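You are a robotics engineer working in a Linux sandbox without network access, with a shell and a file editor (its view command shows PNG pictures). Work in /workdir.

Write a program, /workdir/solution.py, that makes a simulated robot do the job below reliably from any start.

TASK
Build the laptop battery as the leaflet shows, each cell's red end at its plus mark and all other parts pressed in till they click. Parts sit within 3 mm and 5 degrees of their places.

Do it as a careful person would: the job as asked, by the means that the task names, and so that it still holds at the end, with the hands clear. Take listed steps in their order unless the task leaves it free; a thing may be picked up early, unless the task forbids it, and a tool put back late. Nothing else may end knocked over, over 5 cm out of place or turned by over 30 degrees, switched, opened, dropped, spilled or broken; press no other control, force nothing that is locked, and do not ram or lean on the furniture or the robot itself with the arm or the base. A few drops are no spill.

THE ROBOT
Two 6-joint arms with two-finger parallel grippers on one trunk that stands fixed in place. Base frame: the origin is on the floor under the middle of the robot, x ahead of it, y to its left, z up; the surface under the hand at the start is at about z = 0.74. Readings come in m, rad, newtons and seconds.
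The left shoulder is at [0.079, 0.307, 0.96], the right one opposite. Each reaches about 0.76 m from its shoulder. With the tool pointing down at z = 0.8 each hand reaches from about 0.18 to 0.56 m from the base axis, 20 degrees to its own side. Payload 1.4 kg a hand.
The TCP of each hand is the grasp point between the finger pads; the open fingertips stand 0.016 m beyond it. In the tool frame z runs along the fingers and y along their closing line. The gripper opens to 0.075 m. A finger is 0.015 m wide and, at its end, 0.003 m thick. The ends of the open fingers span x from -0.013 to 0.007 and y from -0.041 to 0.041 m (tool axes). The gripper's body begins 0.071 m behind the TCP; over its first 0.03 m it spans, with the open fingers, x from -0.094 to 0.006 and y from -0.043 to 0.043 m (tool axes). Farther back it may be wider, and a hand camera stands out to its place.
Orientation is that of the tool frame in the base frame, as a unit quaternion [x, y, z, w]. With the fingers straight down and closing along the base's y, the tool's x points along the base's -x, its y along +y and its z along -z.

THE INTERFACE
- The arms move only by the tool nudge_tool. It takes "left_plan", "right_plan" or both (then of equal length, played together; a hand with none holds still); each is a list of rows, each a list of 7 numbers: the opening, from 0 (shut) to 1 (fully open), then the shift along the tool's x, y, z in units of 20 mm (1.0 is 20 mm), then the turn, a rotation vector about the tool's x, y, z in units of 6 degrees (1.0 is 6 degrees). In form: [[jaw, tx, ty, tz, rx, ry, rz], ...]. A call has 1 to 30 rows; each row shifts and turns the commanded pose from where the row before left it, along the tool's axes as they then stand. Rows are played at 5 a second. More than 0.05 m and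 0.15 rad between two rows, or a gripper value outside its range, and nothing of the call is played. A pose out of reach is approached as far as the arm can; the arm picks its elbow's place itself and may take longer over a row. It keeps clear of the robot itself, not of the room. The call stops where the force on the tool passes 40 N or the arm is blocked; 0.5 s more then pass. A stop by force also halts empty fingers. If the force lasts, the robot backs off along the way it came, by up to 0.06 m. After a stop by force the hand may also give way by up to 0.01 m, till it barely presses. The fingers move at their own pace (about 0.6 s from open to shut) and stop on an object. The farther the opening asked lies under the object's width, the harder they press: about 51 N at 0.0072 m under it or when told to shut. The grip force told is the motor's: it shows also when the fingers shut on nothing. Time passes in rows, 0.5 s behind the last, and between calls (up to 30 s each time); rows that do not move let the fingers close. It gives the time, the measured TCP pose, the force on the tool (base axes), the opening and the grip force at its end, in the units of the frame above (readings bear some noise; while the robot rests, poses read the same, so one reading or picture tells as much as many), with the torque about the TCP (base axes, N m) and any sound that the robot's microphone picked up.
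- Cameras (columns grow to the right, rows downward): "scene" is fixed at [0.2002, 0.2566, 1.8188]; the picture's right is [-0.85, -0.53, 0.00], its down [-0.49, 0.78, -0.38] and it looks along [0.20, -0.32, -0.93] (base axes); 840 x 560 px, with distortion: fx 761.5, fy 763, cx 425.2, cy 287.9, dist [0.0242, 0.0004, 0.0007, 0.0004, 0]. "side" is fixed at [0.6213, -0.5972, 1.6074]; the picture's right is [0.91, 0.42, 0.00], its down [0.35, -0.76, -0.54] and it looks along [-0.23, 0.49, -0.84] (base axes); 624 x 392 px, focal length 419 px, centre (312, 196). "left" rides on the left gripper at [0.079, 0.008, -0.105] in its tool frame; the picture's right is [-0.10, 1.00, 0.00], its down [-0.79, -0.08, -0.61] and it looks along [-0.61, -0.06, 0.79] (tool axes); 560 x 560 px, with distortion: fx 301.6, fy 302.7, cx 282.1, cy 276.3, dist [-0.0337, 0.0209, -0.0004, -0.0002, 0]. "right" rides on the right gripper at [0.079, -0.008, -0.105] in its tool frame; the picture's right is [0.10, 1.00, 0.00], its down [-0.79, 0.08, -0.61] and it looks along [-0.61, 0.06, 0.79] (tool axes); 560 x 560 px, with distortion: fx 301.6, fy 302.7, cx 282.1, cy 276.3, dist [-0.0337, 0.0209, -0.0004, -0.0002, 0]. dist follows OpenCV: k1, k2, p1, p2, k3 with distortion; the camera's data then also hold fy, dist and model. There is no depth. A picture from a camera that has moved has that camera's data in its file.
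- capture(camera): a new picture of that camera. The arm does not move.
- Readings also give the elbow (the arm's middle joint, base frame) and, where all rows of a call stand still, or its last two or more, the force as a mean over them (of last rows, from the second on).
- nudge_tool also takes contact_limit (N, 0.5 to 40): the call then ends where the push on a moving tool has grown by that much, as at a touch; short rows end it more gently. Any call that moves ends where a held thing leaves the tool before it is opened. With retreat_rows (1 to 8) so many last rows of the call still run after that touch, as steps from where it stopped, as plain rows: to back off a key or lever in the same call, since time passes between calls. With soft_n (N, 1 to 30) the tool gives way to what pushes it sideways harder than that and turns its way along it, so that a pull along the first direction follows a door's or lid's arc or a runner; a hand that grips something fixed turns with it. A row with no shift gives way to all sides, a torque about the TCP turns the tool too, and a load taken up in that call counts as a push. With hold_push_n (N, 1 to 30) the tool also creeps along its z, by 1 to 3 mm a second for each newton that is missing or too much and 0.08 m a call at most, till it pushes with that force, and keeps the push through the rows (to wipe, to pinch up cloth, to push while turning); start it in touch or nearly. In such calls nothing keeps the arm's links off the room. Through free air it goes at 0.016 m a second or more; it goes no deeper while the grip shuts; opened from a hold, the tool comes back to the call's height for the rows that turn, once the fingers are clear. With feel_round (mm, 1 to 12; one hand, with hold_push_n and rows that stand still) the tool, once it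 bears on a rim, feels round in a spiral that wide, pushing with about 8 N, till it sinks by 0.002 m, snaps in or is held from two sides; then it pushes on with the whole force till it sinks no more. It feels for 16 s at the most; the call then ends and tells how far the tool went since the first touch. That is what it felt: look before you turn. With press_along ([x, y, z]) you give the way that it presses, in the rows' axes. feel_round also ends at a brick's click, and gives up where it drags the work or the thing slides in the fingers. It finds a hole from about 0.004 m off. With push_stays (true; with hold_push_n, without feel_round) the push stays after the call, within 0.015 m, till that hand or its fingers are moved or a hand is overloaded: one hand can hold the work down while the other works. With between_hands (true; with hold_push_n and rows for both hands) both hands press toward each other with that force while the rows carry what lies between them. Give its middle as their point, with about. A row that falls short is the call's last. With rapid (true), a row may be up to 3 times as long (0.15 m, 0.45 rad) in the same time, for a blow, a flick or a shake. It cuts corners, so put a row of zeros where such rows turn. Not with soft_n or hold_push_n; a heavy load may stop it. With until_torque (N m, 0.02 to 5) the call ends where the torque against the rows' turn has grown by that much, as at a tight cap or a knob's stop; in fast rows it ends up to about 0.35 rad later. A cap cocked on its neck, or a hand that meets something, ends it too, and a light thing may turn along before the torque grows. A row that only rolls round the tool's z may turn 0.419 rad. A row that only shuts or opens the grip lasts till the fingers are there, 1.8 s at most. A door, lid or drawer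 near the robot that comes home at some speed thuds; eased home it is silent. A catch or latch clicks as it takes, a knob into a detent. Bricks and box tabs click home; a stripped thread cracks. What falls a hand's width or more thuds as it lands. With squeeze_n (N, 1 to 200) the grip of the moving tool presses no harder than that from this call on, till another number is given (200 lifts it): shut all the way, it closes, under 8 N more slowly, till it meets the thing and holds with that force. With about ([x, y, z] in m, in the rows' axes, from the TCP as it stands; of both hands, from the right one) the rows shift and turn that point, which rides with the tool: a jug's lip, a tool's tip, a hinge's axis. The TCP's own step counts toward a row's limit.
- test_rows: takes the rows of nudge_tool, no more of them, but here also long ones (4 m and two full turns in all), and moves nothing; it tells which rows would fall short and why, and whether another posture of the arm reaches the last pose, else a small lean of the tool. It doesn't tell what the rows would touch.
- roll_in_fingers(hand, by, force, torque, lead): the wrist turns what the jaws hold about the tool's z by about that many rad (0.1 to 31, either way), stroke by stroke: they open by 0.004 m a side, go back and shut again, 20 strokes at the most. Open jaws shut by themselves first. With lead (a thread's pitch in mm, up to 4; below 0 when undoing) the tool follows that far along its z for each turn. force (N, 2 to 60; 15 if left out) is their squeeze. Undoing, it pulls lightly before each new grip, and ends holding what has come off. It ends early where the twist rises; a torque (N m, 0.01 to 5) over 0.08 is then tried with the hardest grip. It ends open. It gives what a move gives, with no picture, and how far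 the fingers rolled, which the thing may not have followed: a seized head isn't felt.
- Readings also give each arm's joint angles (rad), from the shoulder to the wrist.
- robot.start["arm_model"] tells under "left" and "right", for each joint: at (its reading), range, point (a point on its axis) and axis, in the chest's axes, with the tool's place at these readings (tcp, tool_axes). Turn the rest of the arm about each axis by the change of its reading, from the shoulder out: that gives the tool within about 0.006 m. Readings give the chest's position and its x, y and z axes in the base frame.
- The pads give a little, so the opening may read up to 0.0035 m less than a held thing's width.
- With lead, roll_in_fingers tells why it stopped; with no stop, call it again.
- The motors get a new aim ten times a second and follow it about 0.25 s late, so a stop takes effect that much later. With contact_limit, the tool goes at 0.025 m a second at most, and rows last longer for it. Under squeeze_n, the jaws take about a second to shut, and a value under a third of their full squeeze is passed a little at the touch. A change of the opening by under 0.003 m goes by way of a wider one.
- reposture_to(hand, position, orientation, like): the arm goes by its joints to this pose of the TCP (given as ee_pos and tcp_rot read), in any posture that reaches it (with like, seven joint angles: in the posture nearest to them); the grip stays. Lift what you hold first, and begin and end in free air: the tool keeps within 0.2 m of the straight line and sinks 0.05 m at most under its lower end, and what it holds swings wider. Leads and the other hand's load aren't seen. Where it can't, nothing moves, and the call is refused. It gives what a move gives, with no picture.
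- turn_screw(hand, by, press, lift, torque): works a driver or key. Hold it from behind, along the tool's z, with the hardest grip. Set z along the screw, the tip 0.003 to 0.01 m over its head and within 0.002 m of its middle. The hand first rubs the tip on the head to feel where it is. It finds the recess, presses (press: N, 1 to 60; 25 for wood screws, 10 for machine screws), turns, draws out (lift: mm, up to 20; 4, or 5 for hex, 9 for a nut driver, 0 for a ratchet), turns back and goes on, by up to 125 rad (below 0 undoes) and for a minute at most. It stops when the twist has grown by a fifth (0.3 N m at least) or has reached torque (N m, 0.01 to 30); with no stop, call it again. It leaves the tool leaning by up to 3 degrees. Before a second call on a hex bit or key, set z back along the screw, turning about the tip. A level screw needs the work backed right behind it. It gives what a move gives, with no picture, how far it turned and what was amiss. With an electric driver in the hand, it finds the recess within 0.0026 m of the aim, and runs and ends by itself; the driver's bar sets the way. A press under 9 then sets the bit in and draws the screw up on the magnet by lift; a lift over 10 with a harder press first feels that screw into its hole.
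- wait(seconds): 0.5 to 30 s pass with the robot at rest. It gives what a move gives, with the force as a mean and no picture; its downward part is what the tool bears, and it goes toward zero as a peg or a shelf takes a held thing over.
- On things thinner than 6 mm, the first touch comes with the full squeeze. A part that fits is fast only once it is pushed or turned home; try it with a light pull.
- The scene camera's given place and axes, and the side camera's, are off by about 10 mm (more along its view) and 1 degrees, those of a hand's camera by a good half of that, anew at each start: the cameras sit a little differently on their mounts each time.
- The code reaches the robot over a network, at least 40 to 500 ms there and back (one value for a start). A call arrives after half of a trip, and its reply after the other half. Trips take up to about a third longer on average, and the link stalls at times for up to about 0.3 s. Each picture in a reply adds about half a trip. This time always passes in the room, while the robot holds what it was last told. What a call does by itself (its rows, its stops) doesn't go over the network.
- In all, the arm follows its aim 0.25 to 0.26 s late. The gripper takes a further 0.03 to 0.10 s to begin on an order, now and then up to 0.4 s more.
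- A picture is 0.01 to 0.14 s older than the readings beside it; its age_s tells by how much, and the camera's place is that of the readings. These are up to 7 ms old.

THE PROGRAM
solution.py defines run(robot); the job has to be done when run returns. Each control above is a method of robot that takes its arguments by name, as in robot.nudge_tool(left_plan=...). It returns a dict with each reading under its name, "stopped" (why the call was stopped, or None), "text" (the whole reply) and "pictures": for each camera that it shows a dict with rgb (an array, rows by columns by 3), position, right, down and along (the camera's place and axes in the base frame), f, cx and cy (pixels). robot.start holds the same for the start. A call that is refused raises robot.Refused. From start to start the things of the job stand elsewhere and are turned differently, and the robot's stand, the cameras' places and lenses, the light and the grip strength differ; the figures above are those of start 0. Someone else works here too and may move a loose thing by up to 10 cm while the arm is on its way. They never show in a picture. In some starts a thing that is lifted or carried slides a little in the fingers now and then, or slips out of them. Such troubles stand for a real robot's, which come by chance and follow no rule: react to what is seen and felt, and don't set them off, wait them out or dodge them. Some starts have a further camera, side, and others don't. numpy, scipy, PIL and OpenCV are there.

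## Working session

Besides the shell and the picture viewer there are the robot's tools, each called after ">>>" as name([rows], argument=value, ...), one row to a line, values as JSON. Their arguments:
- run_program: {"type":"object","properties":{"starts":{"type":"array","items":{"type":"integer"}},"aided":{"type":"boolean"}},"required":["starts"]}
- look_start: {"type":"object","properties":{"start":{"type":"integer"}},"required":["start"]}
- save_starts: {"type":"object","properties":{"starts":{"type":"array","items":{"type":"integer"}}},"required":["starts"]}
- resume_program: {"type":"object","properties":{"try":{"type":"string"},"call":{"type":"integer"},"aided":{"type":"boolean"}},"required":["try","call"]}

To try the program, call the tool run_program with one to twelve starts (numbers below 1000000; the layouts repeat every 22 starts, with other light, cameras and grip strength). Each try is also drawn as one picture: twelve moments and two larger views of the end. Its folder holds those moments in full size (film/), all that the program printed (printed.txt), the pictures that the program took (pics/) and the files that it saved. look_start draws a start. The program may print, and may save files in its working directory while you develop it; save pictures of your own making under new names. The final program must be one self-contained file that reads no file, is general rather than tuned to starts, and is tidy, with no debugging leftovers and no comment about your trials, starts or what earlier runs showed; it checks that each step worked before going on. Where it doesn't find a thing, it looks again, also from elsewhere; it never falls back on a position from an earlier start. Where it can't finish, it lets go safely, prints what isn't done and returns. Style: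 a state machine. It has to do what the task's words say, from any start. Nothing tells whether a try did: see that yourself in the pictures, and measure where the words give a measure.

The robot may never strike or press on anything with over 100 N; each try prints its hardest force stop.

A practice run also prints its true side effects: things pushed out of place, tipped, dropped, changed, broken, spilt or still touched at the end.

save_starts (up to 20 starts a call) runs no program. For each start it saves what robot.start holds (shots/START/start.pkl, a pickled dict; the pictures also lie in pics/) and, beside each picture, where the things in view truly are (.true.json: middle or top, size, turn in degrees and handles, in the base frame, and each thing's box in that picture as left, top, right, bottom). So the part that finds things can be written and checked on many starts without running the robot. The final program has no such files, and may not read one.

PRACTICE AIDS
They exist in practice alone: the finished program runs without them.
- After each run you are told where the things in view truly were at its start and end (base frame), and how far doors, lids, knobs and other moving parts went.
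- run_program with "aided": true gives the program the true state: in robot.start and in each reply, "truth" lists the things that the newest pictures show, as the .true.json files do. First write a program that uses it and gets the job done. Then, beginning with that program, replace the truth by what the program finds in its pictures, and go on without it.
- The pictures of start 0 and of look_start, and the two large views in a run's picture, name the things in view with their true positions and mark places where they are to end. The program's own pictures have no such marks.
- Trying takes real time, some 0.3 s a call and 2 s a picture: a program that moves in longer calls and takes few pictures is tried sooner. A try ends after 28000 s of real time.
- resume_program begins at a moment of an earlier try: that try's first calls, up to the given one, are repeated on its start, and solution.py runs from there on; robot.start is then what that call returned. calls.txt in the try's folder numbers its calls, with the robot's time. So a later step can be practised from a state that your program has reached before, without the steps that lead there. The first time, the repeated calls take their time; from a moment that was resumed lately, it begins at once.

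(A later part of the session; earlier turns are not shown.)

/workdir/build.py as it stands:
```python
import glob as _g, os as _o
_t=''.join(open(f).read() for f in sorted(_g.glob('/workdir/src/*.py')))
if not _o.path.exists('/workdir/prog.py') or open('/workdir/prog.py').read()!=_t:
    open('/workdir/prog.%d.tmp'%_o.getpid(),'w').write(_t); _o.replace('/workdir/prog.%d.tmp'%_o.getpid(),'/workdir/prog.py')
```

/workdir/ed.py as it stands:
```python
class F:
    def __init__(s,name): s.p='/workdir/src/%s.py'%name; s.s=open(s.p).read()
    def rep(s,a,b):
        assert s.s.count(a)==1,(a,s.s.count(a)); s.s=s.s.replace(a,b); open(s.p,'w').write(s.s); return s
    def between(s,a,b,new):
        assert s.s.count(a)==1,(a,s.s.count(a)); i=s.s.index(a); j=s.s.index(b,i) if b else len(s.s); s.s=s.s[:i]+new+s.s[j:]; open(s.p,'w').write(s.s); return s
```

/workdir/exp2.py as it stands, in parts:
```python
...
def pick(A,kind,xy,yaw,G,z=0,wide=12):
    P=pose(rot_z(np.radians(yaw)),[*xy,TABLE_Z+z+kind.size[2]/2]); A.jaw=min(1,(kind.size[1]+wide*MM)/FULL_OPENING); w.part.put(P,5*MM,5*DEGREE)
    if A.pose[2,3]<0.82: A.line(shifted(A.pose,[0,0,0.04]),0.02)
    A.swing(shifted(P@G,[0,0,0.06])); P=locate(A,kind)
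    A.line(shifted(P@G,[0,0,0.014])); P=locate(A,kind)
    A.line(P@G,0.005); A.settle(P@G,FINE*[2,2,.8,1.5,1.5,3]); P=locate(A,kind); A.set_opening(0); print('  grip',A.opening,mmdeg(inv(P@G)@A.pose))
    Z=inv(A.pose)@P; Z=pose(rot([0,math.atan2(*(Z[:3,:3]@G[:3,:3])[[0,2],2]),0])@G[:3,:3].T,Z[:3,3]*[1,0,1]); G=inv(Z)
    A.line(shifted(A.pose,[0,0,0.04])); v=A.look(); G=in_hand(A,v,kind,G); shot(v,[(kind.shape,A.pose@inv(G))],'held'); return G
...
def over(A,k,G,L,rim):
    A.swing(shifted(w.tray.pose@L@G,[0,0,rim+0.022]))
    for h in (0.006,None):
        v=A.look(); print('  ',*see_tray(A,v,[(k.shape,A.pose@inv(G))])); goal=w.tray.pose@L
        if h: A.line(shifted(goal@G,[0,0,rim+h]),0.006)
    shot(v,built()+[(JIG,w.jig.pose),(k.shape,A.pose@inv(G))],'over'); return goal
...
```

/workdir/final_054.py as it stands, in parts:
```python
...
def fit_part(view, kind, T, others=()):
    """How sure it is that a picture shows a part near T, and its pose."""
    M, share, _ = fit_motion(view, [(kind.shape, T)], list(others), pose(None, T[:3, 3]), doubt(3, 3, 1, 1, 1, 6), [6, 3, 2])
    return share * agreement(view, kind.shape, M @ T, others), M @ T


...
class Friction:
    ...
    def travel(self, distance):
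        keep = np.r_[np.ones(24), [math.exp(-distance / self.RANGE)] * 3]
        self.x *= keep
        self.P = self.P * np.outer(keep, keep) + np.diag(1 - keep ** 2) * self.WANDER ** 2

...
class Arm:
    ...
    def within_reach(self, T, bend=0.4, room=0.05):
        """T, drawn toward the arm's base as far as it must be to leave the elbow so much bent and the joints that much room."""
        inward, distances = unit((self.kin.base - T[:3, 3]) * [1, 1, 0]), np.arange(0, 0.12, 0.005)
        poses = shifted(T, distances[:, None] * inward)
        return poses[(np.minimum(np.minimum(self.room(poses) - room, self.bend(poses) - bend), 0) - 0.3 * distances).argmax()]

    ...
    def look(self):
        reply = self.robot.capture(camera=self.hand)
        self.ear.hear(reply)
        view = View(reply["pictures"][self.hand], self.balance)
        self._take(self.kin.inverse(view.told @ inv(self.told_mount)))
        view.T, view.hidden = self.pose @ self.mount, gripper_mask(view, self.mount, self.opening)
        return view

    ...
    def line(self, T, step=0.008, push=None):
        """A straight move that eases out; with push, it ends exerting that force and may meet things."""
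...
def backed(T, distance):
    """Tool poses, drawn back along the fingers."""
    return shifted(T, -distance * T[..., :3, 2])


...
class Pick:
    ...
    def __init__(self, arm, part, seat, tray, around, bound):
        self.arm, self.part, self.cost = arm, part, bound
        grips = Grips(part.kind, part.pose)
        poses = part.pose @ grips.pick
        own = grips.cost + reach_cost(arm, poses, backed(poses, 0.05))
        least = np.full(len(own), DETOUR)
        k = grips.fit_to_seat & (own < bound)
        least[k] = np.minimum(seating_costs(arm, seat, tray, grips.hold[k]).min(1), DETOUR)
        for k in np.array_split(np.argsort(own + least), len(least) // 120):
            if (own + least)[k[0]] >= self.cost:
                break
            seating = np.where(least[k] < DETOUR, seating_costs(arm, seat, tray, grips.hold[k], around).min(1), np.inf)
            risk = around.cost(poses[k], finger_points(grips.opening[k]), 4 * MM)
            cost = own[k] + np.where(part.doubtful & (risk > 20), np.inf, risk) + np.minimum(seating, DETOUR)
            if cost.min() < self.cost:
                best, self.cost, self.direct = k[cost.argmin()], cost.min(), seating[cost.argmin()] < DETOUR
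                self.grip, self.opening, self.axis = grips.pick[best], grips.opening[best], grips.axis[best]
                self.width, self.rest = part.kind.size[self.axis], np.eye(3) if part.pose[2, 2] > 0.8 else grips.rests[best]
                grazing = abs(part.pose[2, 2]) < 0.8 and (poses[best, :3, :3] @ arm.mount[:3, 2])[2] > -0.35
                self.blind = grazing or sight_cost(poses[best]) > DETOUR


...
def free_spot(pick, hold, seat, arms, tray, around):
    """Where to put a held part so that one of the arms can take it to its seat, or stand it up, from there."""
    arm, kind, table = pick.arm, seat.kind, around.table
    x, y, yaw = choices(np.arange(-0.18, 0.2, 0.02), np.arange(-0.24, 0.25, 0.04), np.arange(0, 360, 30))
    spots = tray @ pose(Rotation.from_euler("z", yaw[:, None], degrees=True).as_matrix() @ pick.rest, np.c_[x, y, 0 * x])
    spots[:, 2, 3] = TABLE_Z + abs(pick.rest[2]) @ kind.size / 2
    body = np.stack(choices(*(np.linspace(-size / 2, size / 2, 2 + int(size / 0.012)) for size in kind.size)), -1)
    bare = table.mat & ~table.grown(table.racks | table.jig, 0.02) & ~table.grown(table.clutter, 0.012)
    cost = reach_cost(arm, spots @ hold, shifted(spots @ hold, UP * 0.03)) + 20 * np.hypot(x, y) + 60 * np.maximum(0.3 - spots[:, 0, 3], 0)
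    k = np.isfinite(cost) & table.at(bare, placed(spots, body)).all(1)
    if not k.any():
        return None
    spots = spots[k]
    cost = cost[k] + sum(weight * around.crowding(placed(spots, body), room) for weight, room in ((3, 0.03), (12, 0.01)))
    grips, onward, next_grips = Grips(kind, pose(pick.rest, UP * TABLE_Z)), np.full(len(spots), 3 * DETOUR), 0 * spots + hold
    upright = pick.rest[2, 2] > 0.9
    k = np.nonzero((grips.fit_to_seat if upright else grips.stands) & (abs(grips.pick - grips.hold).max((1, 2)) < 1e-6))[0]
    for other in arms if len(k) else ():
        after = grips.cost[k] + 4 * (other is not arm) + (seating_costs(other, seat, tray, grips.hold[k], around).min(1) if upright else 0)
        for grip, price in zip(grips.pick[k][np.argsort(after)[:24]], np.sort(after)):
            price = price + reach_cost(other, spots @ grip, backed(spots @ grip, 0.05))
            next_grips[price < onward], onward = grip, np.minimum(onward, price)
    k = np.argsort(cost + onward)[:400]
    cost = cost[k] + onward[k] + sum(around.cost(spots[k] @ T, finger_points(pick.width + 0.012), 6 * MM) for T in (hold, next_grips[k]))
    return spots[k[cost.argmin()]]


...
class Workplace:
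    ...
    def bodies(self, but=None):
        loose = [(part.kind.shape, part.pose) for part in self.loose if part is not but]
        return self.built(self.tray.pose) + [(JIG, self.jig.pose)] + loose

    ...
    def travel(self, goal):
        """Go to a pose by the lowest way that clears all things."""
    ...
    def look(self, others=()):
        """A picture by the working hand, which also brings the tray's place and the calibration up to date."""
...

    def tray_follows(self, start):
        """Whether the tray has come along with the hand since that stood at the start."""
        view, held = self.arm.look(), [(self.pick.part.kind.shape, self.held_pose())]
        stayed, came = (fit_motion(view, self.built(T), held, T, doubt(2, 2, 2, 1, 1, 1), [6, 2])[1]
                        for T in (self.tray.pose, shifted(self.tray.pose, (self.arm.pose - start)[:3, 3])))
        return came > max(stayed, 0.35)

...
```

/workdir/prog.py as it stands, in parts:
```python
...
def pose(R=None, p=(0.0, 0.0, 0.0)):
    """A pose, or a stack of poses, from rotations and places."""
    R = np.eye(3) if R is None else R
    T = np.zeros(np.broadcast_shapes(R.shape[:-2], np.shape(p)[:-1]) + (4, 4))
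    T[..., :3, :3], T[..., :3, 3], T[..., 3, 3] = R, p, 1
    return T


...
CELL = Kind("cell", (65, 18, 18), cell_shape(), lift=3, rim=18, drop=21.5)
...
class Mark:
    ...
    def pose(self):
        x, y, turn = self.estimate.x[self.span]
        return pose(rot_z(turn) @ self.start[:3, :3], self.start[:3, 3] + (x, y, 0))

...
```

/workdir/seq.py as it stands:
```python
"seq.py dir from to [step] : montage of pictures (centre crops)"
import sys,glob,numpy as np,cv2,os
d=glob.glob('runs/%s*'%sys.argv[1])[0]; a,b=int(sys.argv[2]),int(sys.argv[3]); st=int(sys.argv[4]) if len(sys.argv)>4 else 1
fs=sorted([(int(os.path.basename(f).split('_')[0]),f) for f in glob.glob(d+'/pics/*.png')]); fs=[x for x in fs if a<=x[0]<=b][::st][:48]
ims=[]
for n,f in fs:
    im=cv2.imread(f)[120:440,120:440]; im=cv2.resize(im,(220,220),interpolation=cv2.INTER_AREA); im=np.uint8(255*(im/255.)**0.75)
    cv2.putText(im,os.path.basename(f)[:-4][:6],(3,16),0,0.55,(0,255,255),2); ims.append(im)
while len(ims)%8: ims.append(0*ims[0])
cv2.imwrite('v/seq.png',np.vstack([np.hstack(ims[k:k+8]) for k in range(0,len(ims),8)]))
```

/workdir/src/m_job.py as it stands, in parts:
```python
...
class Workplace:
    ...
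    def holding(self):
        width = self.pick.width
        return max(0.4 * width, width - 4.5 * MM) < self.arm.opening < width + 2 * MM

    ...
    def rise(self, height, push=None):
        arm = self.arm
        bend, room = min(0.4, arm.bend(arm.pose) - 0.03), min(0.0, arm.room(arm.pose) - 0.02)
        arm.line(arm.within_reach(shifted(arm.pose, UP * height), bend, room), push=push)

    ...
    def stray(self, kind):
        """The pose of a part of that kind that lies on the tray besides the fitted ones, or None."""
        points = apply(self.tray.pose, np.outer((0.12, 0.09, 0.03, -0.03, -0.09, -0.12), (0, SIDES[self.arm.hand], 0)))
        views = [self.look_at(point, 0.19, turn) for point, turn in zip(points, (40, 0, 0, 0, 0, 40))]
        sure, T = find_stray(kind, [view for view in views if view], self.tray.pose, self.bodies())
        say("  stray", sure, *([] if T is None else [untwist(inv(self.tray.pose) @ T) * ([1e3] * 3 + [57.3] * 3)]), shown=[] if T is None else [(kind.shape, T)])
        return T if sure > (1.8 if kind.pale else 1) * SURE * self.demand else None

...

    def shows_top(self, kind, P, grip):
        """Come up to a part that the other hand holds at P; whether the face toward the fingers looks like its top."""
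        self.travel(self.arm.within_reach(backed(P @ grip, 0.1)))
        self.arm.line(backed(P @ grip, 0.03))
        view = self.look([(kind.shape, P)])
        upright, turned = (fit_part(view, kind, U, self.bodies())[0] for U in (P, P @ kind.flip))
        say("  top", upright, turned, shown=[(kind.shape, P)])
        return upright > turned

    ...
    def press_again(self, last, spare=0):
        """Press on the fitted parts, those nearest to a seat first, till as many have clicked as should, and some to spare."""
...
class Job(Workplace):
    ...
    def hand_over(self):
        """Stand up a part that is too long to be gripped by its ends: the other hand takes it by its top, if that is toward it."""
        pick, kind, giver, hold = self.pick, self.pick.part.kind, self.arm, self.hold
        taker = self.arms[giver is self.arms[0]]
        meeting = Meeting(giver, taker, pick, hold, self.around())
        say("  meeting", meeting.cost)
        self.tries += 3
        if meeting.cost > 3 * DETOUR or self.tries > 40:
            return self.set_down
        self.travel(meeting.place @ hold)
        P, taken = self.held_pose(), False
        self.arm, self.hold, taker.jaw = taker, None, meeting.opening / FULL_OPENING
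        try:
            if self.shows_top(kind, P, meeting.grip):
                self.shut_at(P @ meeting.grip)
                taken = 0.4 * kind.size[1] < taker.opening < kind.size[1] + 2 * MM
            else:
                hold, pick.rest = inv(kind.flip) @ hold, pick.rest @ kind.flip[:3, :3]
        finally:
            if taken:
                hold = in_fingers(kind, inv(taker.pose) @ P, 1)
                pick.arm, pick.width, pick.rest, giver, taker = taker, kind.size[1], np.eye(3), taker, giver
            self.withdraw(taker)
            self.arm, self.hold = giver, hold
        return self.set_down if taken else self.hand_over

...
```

```bash
cd /workdir && for d in runs/055_*; do echo == $d; sed -n '/SABOTAGE/,$p' $d/log.txt | grep -v "^  look\|share\|lowered\|opened\|tap\|settled" | cut -c1-150 | grep "found\|pick\|meeting\|top\|gripped\|hold\|JOLT\|hand_over\|set_down\|astray\|locate\|snap" | head -24; done
```

```text
== runs/055_start101
  JOLT Jolt('SABOTAGE')
  found protection board [0.862 0.350 0.067 0.000] [0.830 0.350 0.067 0.000] [0.238 0.348 0.066 1.000]
  pick left 49 STAGED [0.350 0.067 0.743] yaw 123 tilt 0 toolyaw -57 open 28.0 w 16.0 along 28
  locate 0.816 [-0.6 -0.5 -0.4 -3.0 0.2 -0.5]
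  locate 0.521 [1.4 -1.6 -0.2 -2.0 0.4 -1.0]
  gripped 0.0148 [-0.311 0.081 -0.658 -0.096 -0.189 -0.120]
  hold 0.687 [-0.022 -0.628 0.005 -0.029 0.038 -0.964] [203, 205]
STATE hand_over call 138 real300 cpu67 0 protection board
  meeting 17.8
  top 0.78 0.701
  gripped 0.0063 [0.547 0.598 -0.887 -0.132 0.172 0.404]
STATE set_down call 152 real324 cpu68 0 protection board
  hold 0.71 [-0.794 -0.232 -0.001 -0.035 -0.006 0.017] [232, 236]
  pick left 2.9 direct [0.361 0.079 0.748] yaw 123 tilt 0 toolyaw -57 open 19.0 w 7.0 along -0
  locate 0.783 [-1.3 0.4 -0.0 -0.1 -0.3 0.7]
  locate 0.61 [-0.0 -0.1 0.1 -1.8 -0.4 -0.1]
  gripped 0.0059 [0.471 -0.189 0.158 0.045 0.121 -0.157]
  hold 0.849 [0.089 -0.192 -0.001 -0.012 0.003 -0.274] [243, 244]
  hold 0.646 [-0.068 0.428 0.002 0.085 0.006 -0.238] [241, 236]
  hold 0.779 [-0.004 -0.108 0.001 0.034 0.005 0.656] [240, 243]
== runs/055_start117
  JOLT Jolt('SABOTAGE')
  found protection board [0.884 0.352 -0.034 0.000] [0.830 0.352 -0.034 0.000] [0.748 0.347 -0.034 1.000]
  pick right 49 STAGED [0.352 -0.034 0.743] yaw 99 tilt 0 toolyaw -261 open 28.0 w 16.0 along -28
  locate 0.68 [-0.2 0.3 -0.3 1.9 0.4 -0.1]
  locate 0.529 [-0.755 1.180 -0.290 1.113 -0.608 -0.438]
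  gripped 0.0149 [-0.111 0.611 -0.447 -0.130 0.007 -0.124]
  hold 0.671 [0.416 -0.597 0.005 0.015 -0.034 -0.092] [274, 268]
STATE hand_over call 118 real264 cpu64 0 protection board
  meeting 44.8
  top 0.644 0.56
  gripped 0.0061 [1.2 1.7 -0.6 -0.3 0.2 -0.1]
STATE set_down call 132 real294 cpu65 0 protection board
  hold 0.875 [-0.628 0.145 -0.001 -0.006 0.001 -0.278] [30, 30]
  pick right 18.2 direct [0.372 0.005 0.748] yaw 149 tilt 18 toolyaw -211 open 19.0 w 7.0 along -0
  locate 0.646 [-2.9 -0.4 1.6 -0.3 1.1 -0.1]
  locate 0.297 [-0.5 -0.2 1.2 -0.2 0.4 0.1]
  gripped 0.0059 [-0.175 0.934 -0.440 -0.178 -0.330 0.075]
  hold 0.631 [0.750 0.137 0.002 -0.065 -0.001 0.761] [229, 198]
  hold 0.815 [0.080 -0.122 -0.000 0.011 -0.002 -0.495] [246, 241]
  hold 0.858 [-0.035 -0.073 0.001 0.020 -0.002 -0.235] [271, 261]
== runs/055_start88
  JOLT Jolt('SABOTAGE')
  found protection board [0.707 0.510 -0.284 0.000] [0.628 0.510 -0.284 0.000] [0.439 0.509 -0.285 1.000]
  pick right 49 STAGED [0.510 -0.284 0.743] yaw 73 tilt 0 toolyaw -107 open 28.0 w 16.0 along -28
  locate 0.558 [-0.3 0.8 0.1 -2.4 -0.5 0.4]
  locate 0.41 [-0.0 0.2 -0.2 -1.9 0.1 -0.6]
  gripped 0.015 [-0.1 -0.1 -1.3 0.1 -0.0 0.1]
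  hold 0.452 [0.118 -0.068 0.011 0.005 -0.020 -0.090] [787, 827]
STATE hand_over call 121 real286 cpu64 0 protection board
  meeting 8.74
  top 0.344 0.402
STATE hand_over call 131 real317 cpu66 0 protection board
  meeting 8.74
  top 0.701 0.603
  gripped 0.006 [-0.298 -0.685 -0.366 0.459 -0.056 -0.215]
STATE set_down call 145 real348 cpu67 0 protection board
  hold 0.899 [0.180 0.233 -0.003 0.038 -0.004 -0.517] [243, 242]
  pick right 7.14 direct [0.378 0.025 0.748] yaw 59 tilt 6 toolyaw 59 open 19.0 w 7.0 along -0
  locate 0.795 [0.259 0.316 0.253 -0.284 -0.023 -0.194]
  locate 0.494 [-0.353 -0.090 0.360 0.001 0.533 0.187]
  gripped 0.0057 [-1.3 0.3 -1.7 0.1 -0.2 0.2]
  hold 0.874 [2.0 0.1 0.0 -0.0 -0.0 0.3] [8, 235]
  hold 0.73 [0.020 -0.172 0.004 -0.021 -0.014 -0.434] [217, 218]
  hold 0.846 [-0.005 -0.070 0.005 -0.060 -0.018 -0.134] [210, 210]
  hold 0.846 [-0.000 0.040 0.005 -0.031 -0.015 0.160] [196, 196]
== runs/055_start90
  JOLT Jolt('SABOTAGE')
  found protection board [0.858 0.271 0.093 0.000] [0.774 0.271 0.093 0.000] [0.398 0.275 0.098 1.000]
  pick left 56 STAGED [0.271 0.093 0.743] yaw 141 tilt 13 toolyaw -39 open 28.0 w 16.0 along -28
  locate 0.698 [-0.364 -0.564 0.325 -0.102 0.231 -0.579]
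  locate 0.563 [0.4 -1.0 -0.3 -1.8 -0.0 -0.3]
  gripped 0.0151 [-0.263 -0.052 0.331 0.016 -0.141 -0.099]
  hold 0.616 [0.503 0.025 -0.001 0.005 0.016 -0.661] [529, 545]
STATE hand_over call 130 real284 cpu64 0 protection board
  meeting 10.1
  top 0.427 0.559
STATE hand_over call 139 real304 cpu65 0 protection board
  meeting 12.3
  top 0.707 0.443
  gripped 0.0063 [-0.396 -0.873 0.671 -0.190 0.073 0.423]
STATE set_down call 154 real337 cpu66 0 protection board
  hold 0.85 [-0.896 -0.253 -0.001 0.045 -0.004 -0.434] [66, 66]
  pick left 0 direct [0.315 0.050 0.748] yaw -56 tilt 0 toolyaw -56 open 19.0 w 7.0 along 0
  locate 0.813 [-0.799 0.396 0.301 1.084 0.294 1.035]
  locate 0.702 [-0.1 0.3 -0.4 1.3 -0.1 0.1]
  gripped 0.0061 [0.5 -0.5 -1.6 0.2 0.0 -0.0]
  hold 0.894 [0.676 -0.107 0.001 -0.006 -0.007 -0.316] [229, 226]
  hold 0.436 [0.036 -0.022 0.002 0.001 -0.004 0.303] [201, 204]
  hold 0.45 [-0.040 0.008 0.001 -0.059 -0.005 0.476] [235, 235]
== runs/055_start93
  JOLT Jolt('SABOTAGE')
  found protection board [0.784 0.384 -0.011 0.000] [0.776 0.384 -0.011 0.000] [0.446 0.379 -0.009 1.000]
  pick left 49.9 STAGED [0.384 -0.011 0.743] yaw 63 tilt 0 toolyaw -117 open 28.0 w 16.0 along -28
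  locate 0.589 [0.335 0.261 0.136 0.057 -0.026 -0.443]
  locate 0.404 [0.588 -1.108 0.156 0.139 -0.152 -0.951]
  gripped 0.0148 [-0.6 0.8 -1.3 -0.2 -0.1 -0.0]
  hold 0.439 [-0.460 0.151 -0.009 0.002 -0.011 0.530] [850, 815]
STATE hand_over call 142 real307 cpu65 0 protection board
  meeting 8.73
  top 0.484 0.628
STATE hand_over call 153 real336 cpu66 0 protection board
  meeting 8.74
  top 0.729 0.675
  gripped 0.006 [-0.848 -0.207 -0.478 0.241 -0.029 0.034]
STATE set_down call 167 real368 cpu67 0 protection board
  hold 0.817 [-0.829 -0.066 -0.002 0.031 0.000 0.242] [154, 227]
  pick left 21.2 direct [0.362 0.001 0.748] yaw 59 tilt 18 toolyaw 59 open 19.0 w 7.0 along -0
  locate 0.769 [-0.7 1.2 1.5 0.5 0.5 -0.1]
  locate 0.494 [-0.3 -0.3 1.6 0.4 1.3 -0.1]
  gripped 0.006 [-1.3 -0.5 0.2 0.1 0.0 0.2]
  hold 0.473 [0.125 0.030 0.000 0.024 0.000 0.086] [214, 213]
  hold 0.772 [0.201 0.541 -0.001 0.002 -0.005 0.035] [202, 187]
  hold 0.745 [-0.052 -0.271 0.001 -0.032 -0.006 -0.039] [206, 215]
== runs/055_start98
  JOLT Jolt('SABOTAGE')
  found protection board [0.698 0.239 -0.119 0.000] [0.610 0.239 -0.119 0.000] [0.345 0.239 -0.121 1.000]
  pick right 49 STAGED [0.239 -0.119 0.743] yaw 144 tilt 0 toolyaw -36 open 28.0 w 16.0 along -28
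  locate 0.461 [-0.5 -1.3 -0.3 -0.9 -0.4 -0.7]
  locate 0.304 [-0.084 -0.464 0.033 -1.175 -0.001 -0.413]
  gripped 0.0148 [-0.367 -0.602 -0.594 0.146 0.067 -0.021]
  hold 0.579 [-0.134 0.268 -0.000 0.006 0.005 -0.094] [570, 568]
STATE hand_over call 120 real275 cpu64 0 protection board
  meeting 8.75
  top 0.431 0.59
STATE hand_over call 130 real301 cpu65 0 protection board
  meeting 8.74
  top 0.609 0.531
  gripped 0.0059 [-0.651 -0.593 -0.723 -0.329 -0.187 0.057]
STATE set_down call 145 real335 cpu66 0 protection board
  hold 0.675 [-0.753 -0.100 -0.005 0.028 -0.007 -0.237] [360, 359]
  pick left 0 direct [0.271 0.082 0.748] yaw -90 tilt 0 toolyaw -90 open 19.0 w 7.0 along 0
  locate 0.406 [0.578 0.102 0.196 0.497 0.354 0.533]
  locate 0.445 [-0.1 0.6 0.2 3.0 0.5 0.3]
  gripped 0.0059 [-0.107 0.227 -0.620 0.097 0.031 -0.322]
  hold 0.613 [-0.369 -0.205 0.001 0.059 -0.001 -0.270] [302, 302]
  hold 0.588 [-0.009 -0.247 0.000 -0.048 -0.006 -0.069] [317, 315]
  hold 0.583 [-0.060 0.052 0.002 -0.004 0.004 0.004] [318, 317]
```

```bash
cd /workdir && python - <<'E'
from ed import F
k=F('k_plan'); j=F('m_job')
k.rep("((3, 0.03), (12, 0.01))","((3, 0.035), (12, 0.016))")
k.rep("""        self.arm, self.part, self.cost = arm, part, bound
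""","""        self.arm, self.part, self.cost, self.odds = arm, part, bound, 1.0
""")
j.between("    def shows_top(","    def tray_follows",'''    def odds_of_top(self, kind, P, grip):
        """Come up to a part that the other hand holds at P; how much more the near face looks like its top than its underside."""
        self.travel(self.arm.within_reach(backed(P @ grip, 0.1)))
        self.arm.line(backed(P @ grip, 0.03))
        view = self.look([(kind.shape, P)])
        upright, turned = (fit_part(view, kind, U, self.bodies())[0] + 0.01 for U in (P, P @ kind.flip))
        say("  top", upright, turned, shown=[(kind.shape, P)])
        return upright / turned

''')
j.rep('''            if self.shows_top(kind, P, meeting.grip):
''','''            other_side, pick.odds = pick.odds, self.odds_of_top(kind, P, meeting.grip)
            if pick.odds >= other_side:
''')
E
python seq.py 054_start111 90 1310 7
```

```text
(no output)
```

View /workdir/v/seq.png

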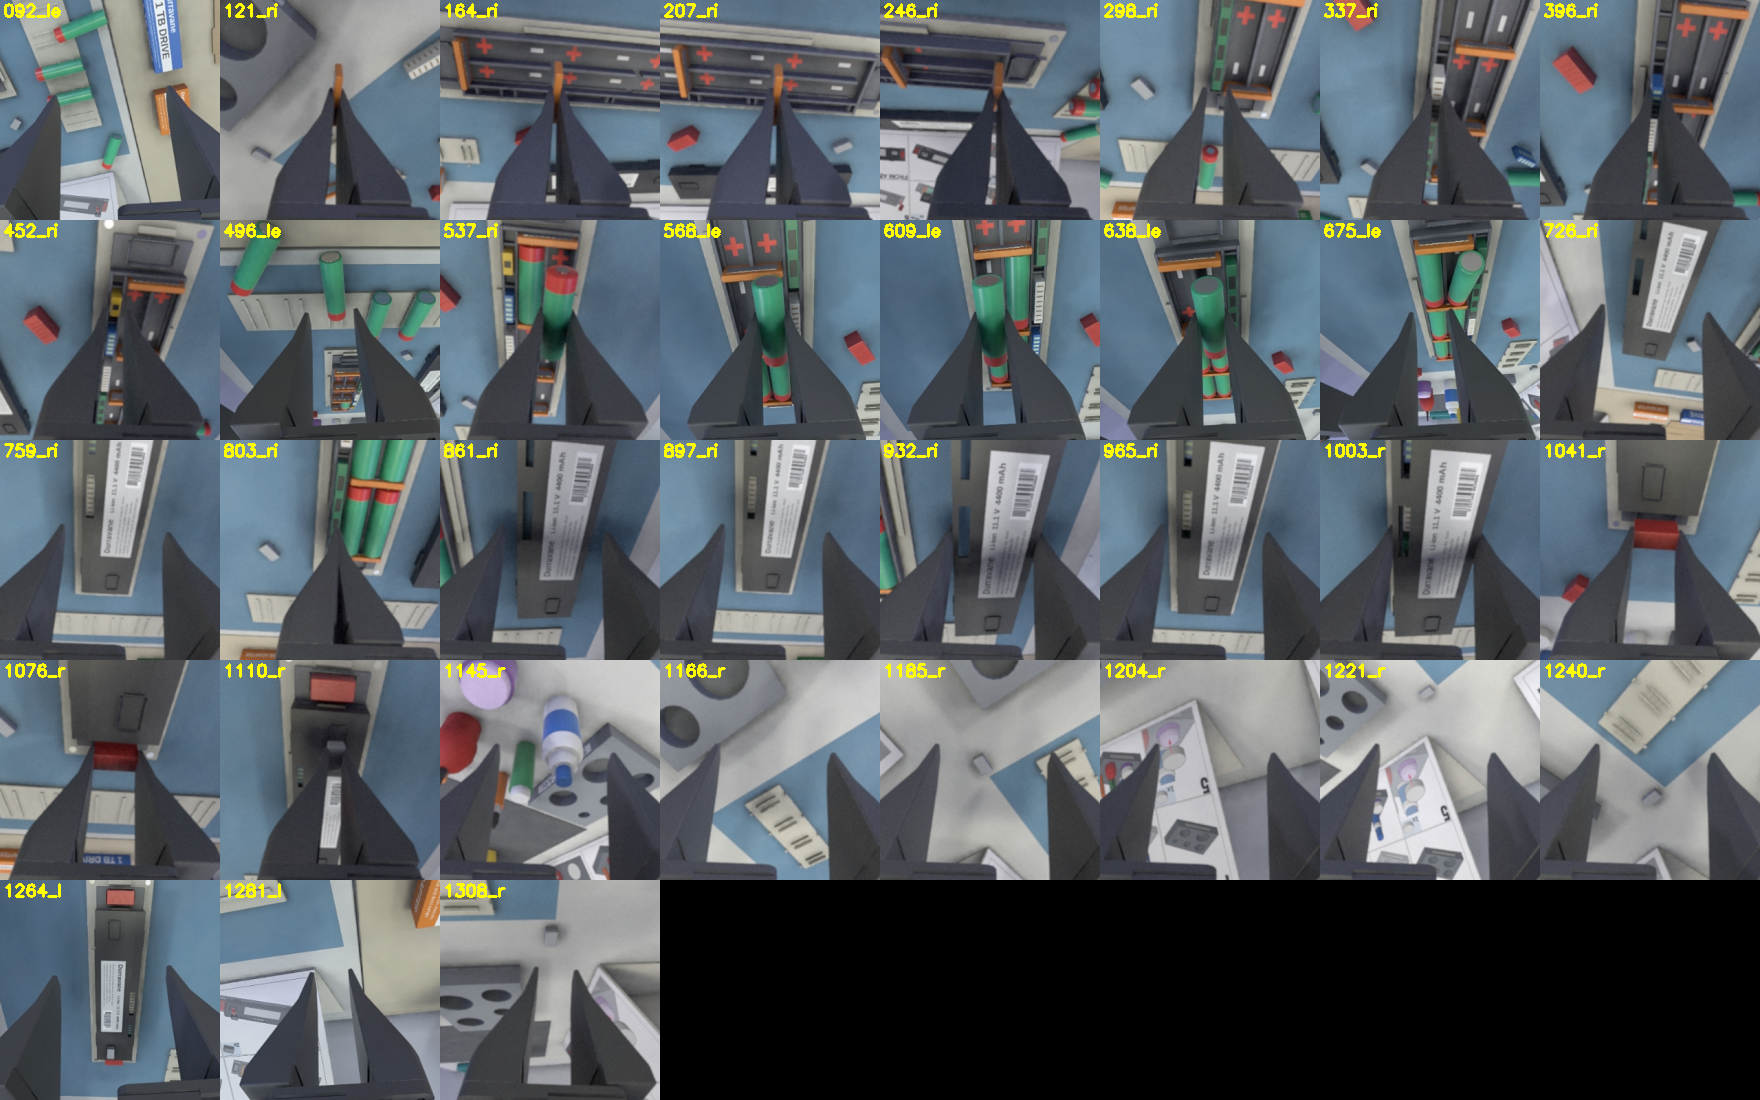

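```bash
cd /workdir && python seq.py 054_start112 90 1400 9; cp v/seq.png v/seqa.png; python seq.py 054_start113 90 1400 9; python -c "
import cv2,numpy as np
a=np.vstack([cv2.imread('v/seqa.png'),cv2.imread('v/seq.png')]); cv2.imwrite('v/seq.png',cv2.resize(a,None,fx=.85,fy=.85,interpolation=cv2.INTER_AREA))"
```

```text
(no output)
```

View /workdir/v/seq.png

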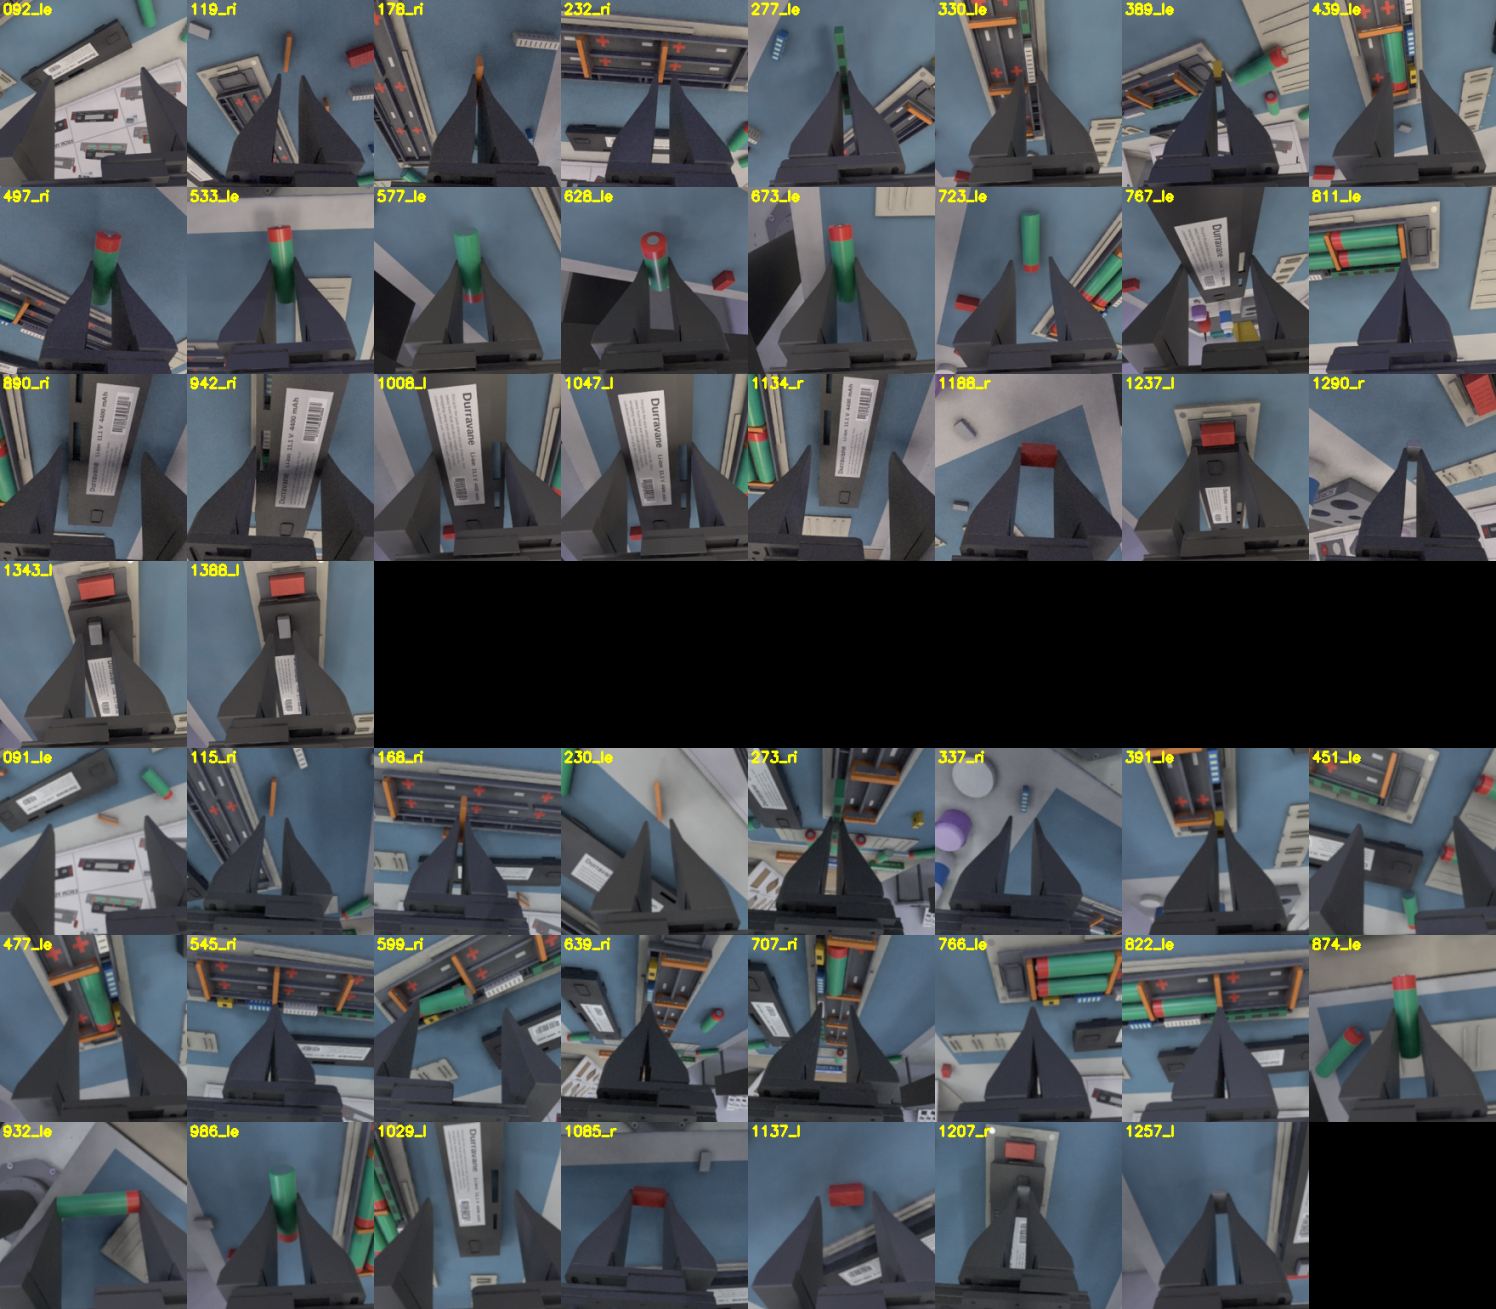

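```bash
cd /workdir && python - <<'E'
from ed import F
j=F('m_job')
j.rep('''        if self.hold is not None and not self.holding():
            return self.lose''','''        if self.hold is not None and not self.holding():
            print(f"The {self.pick.part.kind.name} has slipped out of the fingers.")
            return self.lose''')
j.rep('''        self.rise(0.016)
        if part.askew and''','''        if abs(part.pose[2, 2]) < 0.8:
            print(f"The {part.kind.name} had fallen over.")
        self.rise(0.016)
        if part.askew and''')
j.rep('''        kind = self.seats[0].kind
        T = self.stray(kind) if kind is CELL else None
''','''        kind = self.seats[0].kind
        print(f"The {kind.name} is not home and is taken out again.")
        T = self.stray(kind) if kind is CELL else None
''')
j.rep('''        self.press_again(self.fitted[-1])
''','''        print("A part has popped loose and is pressed in again.")
        self.press_again(self.fitted[-1])
''')
j.rep('print("A part was heard to pop loose, but none clicked when pressed again.")','print("It was not heard to click.")')
E
python build.py; echo "dict(truth=1,views=1,time=3600)" > opts.txt
```

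```text
(no output)
```

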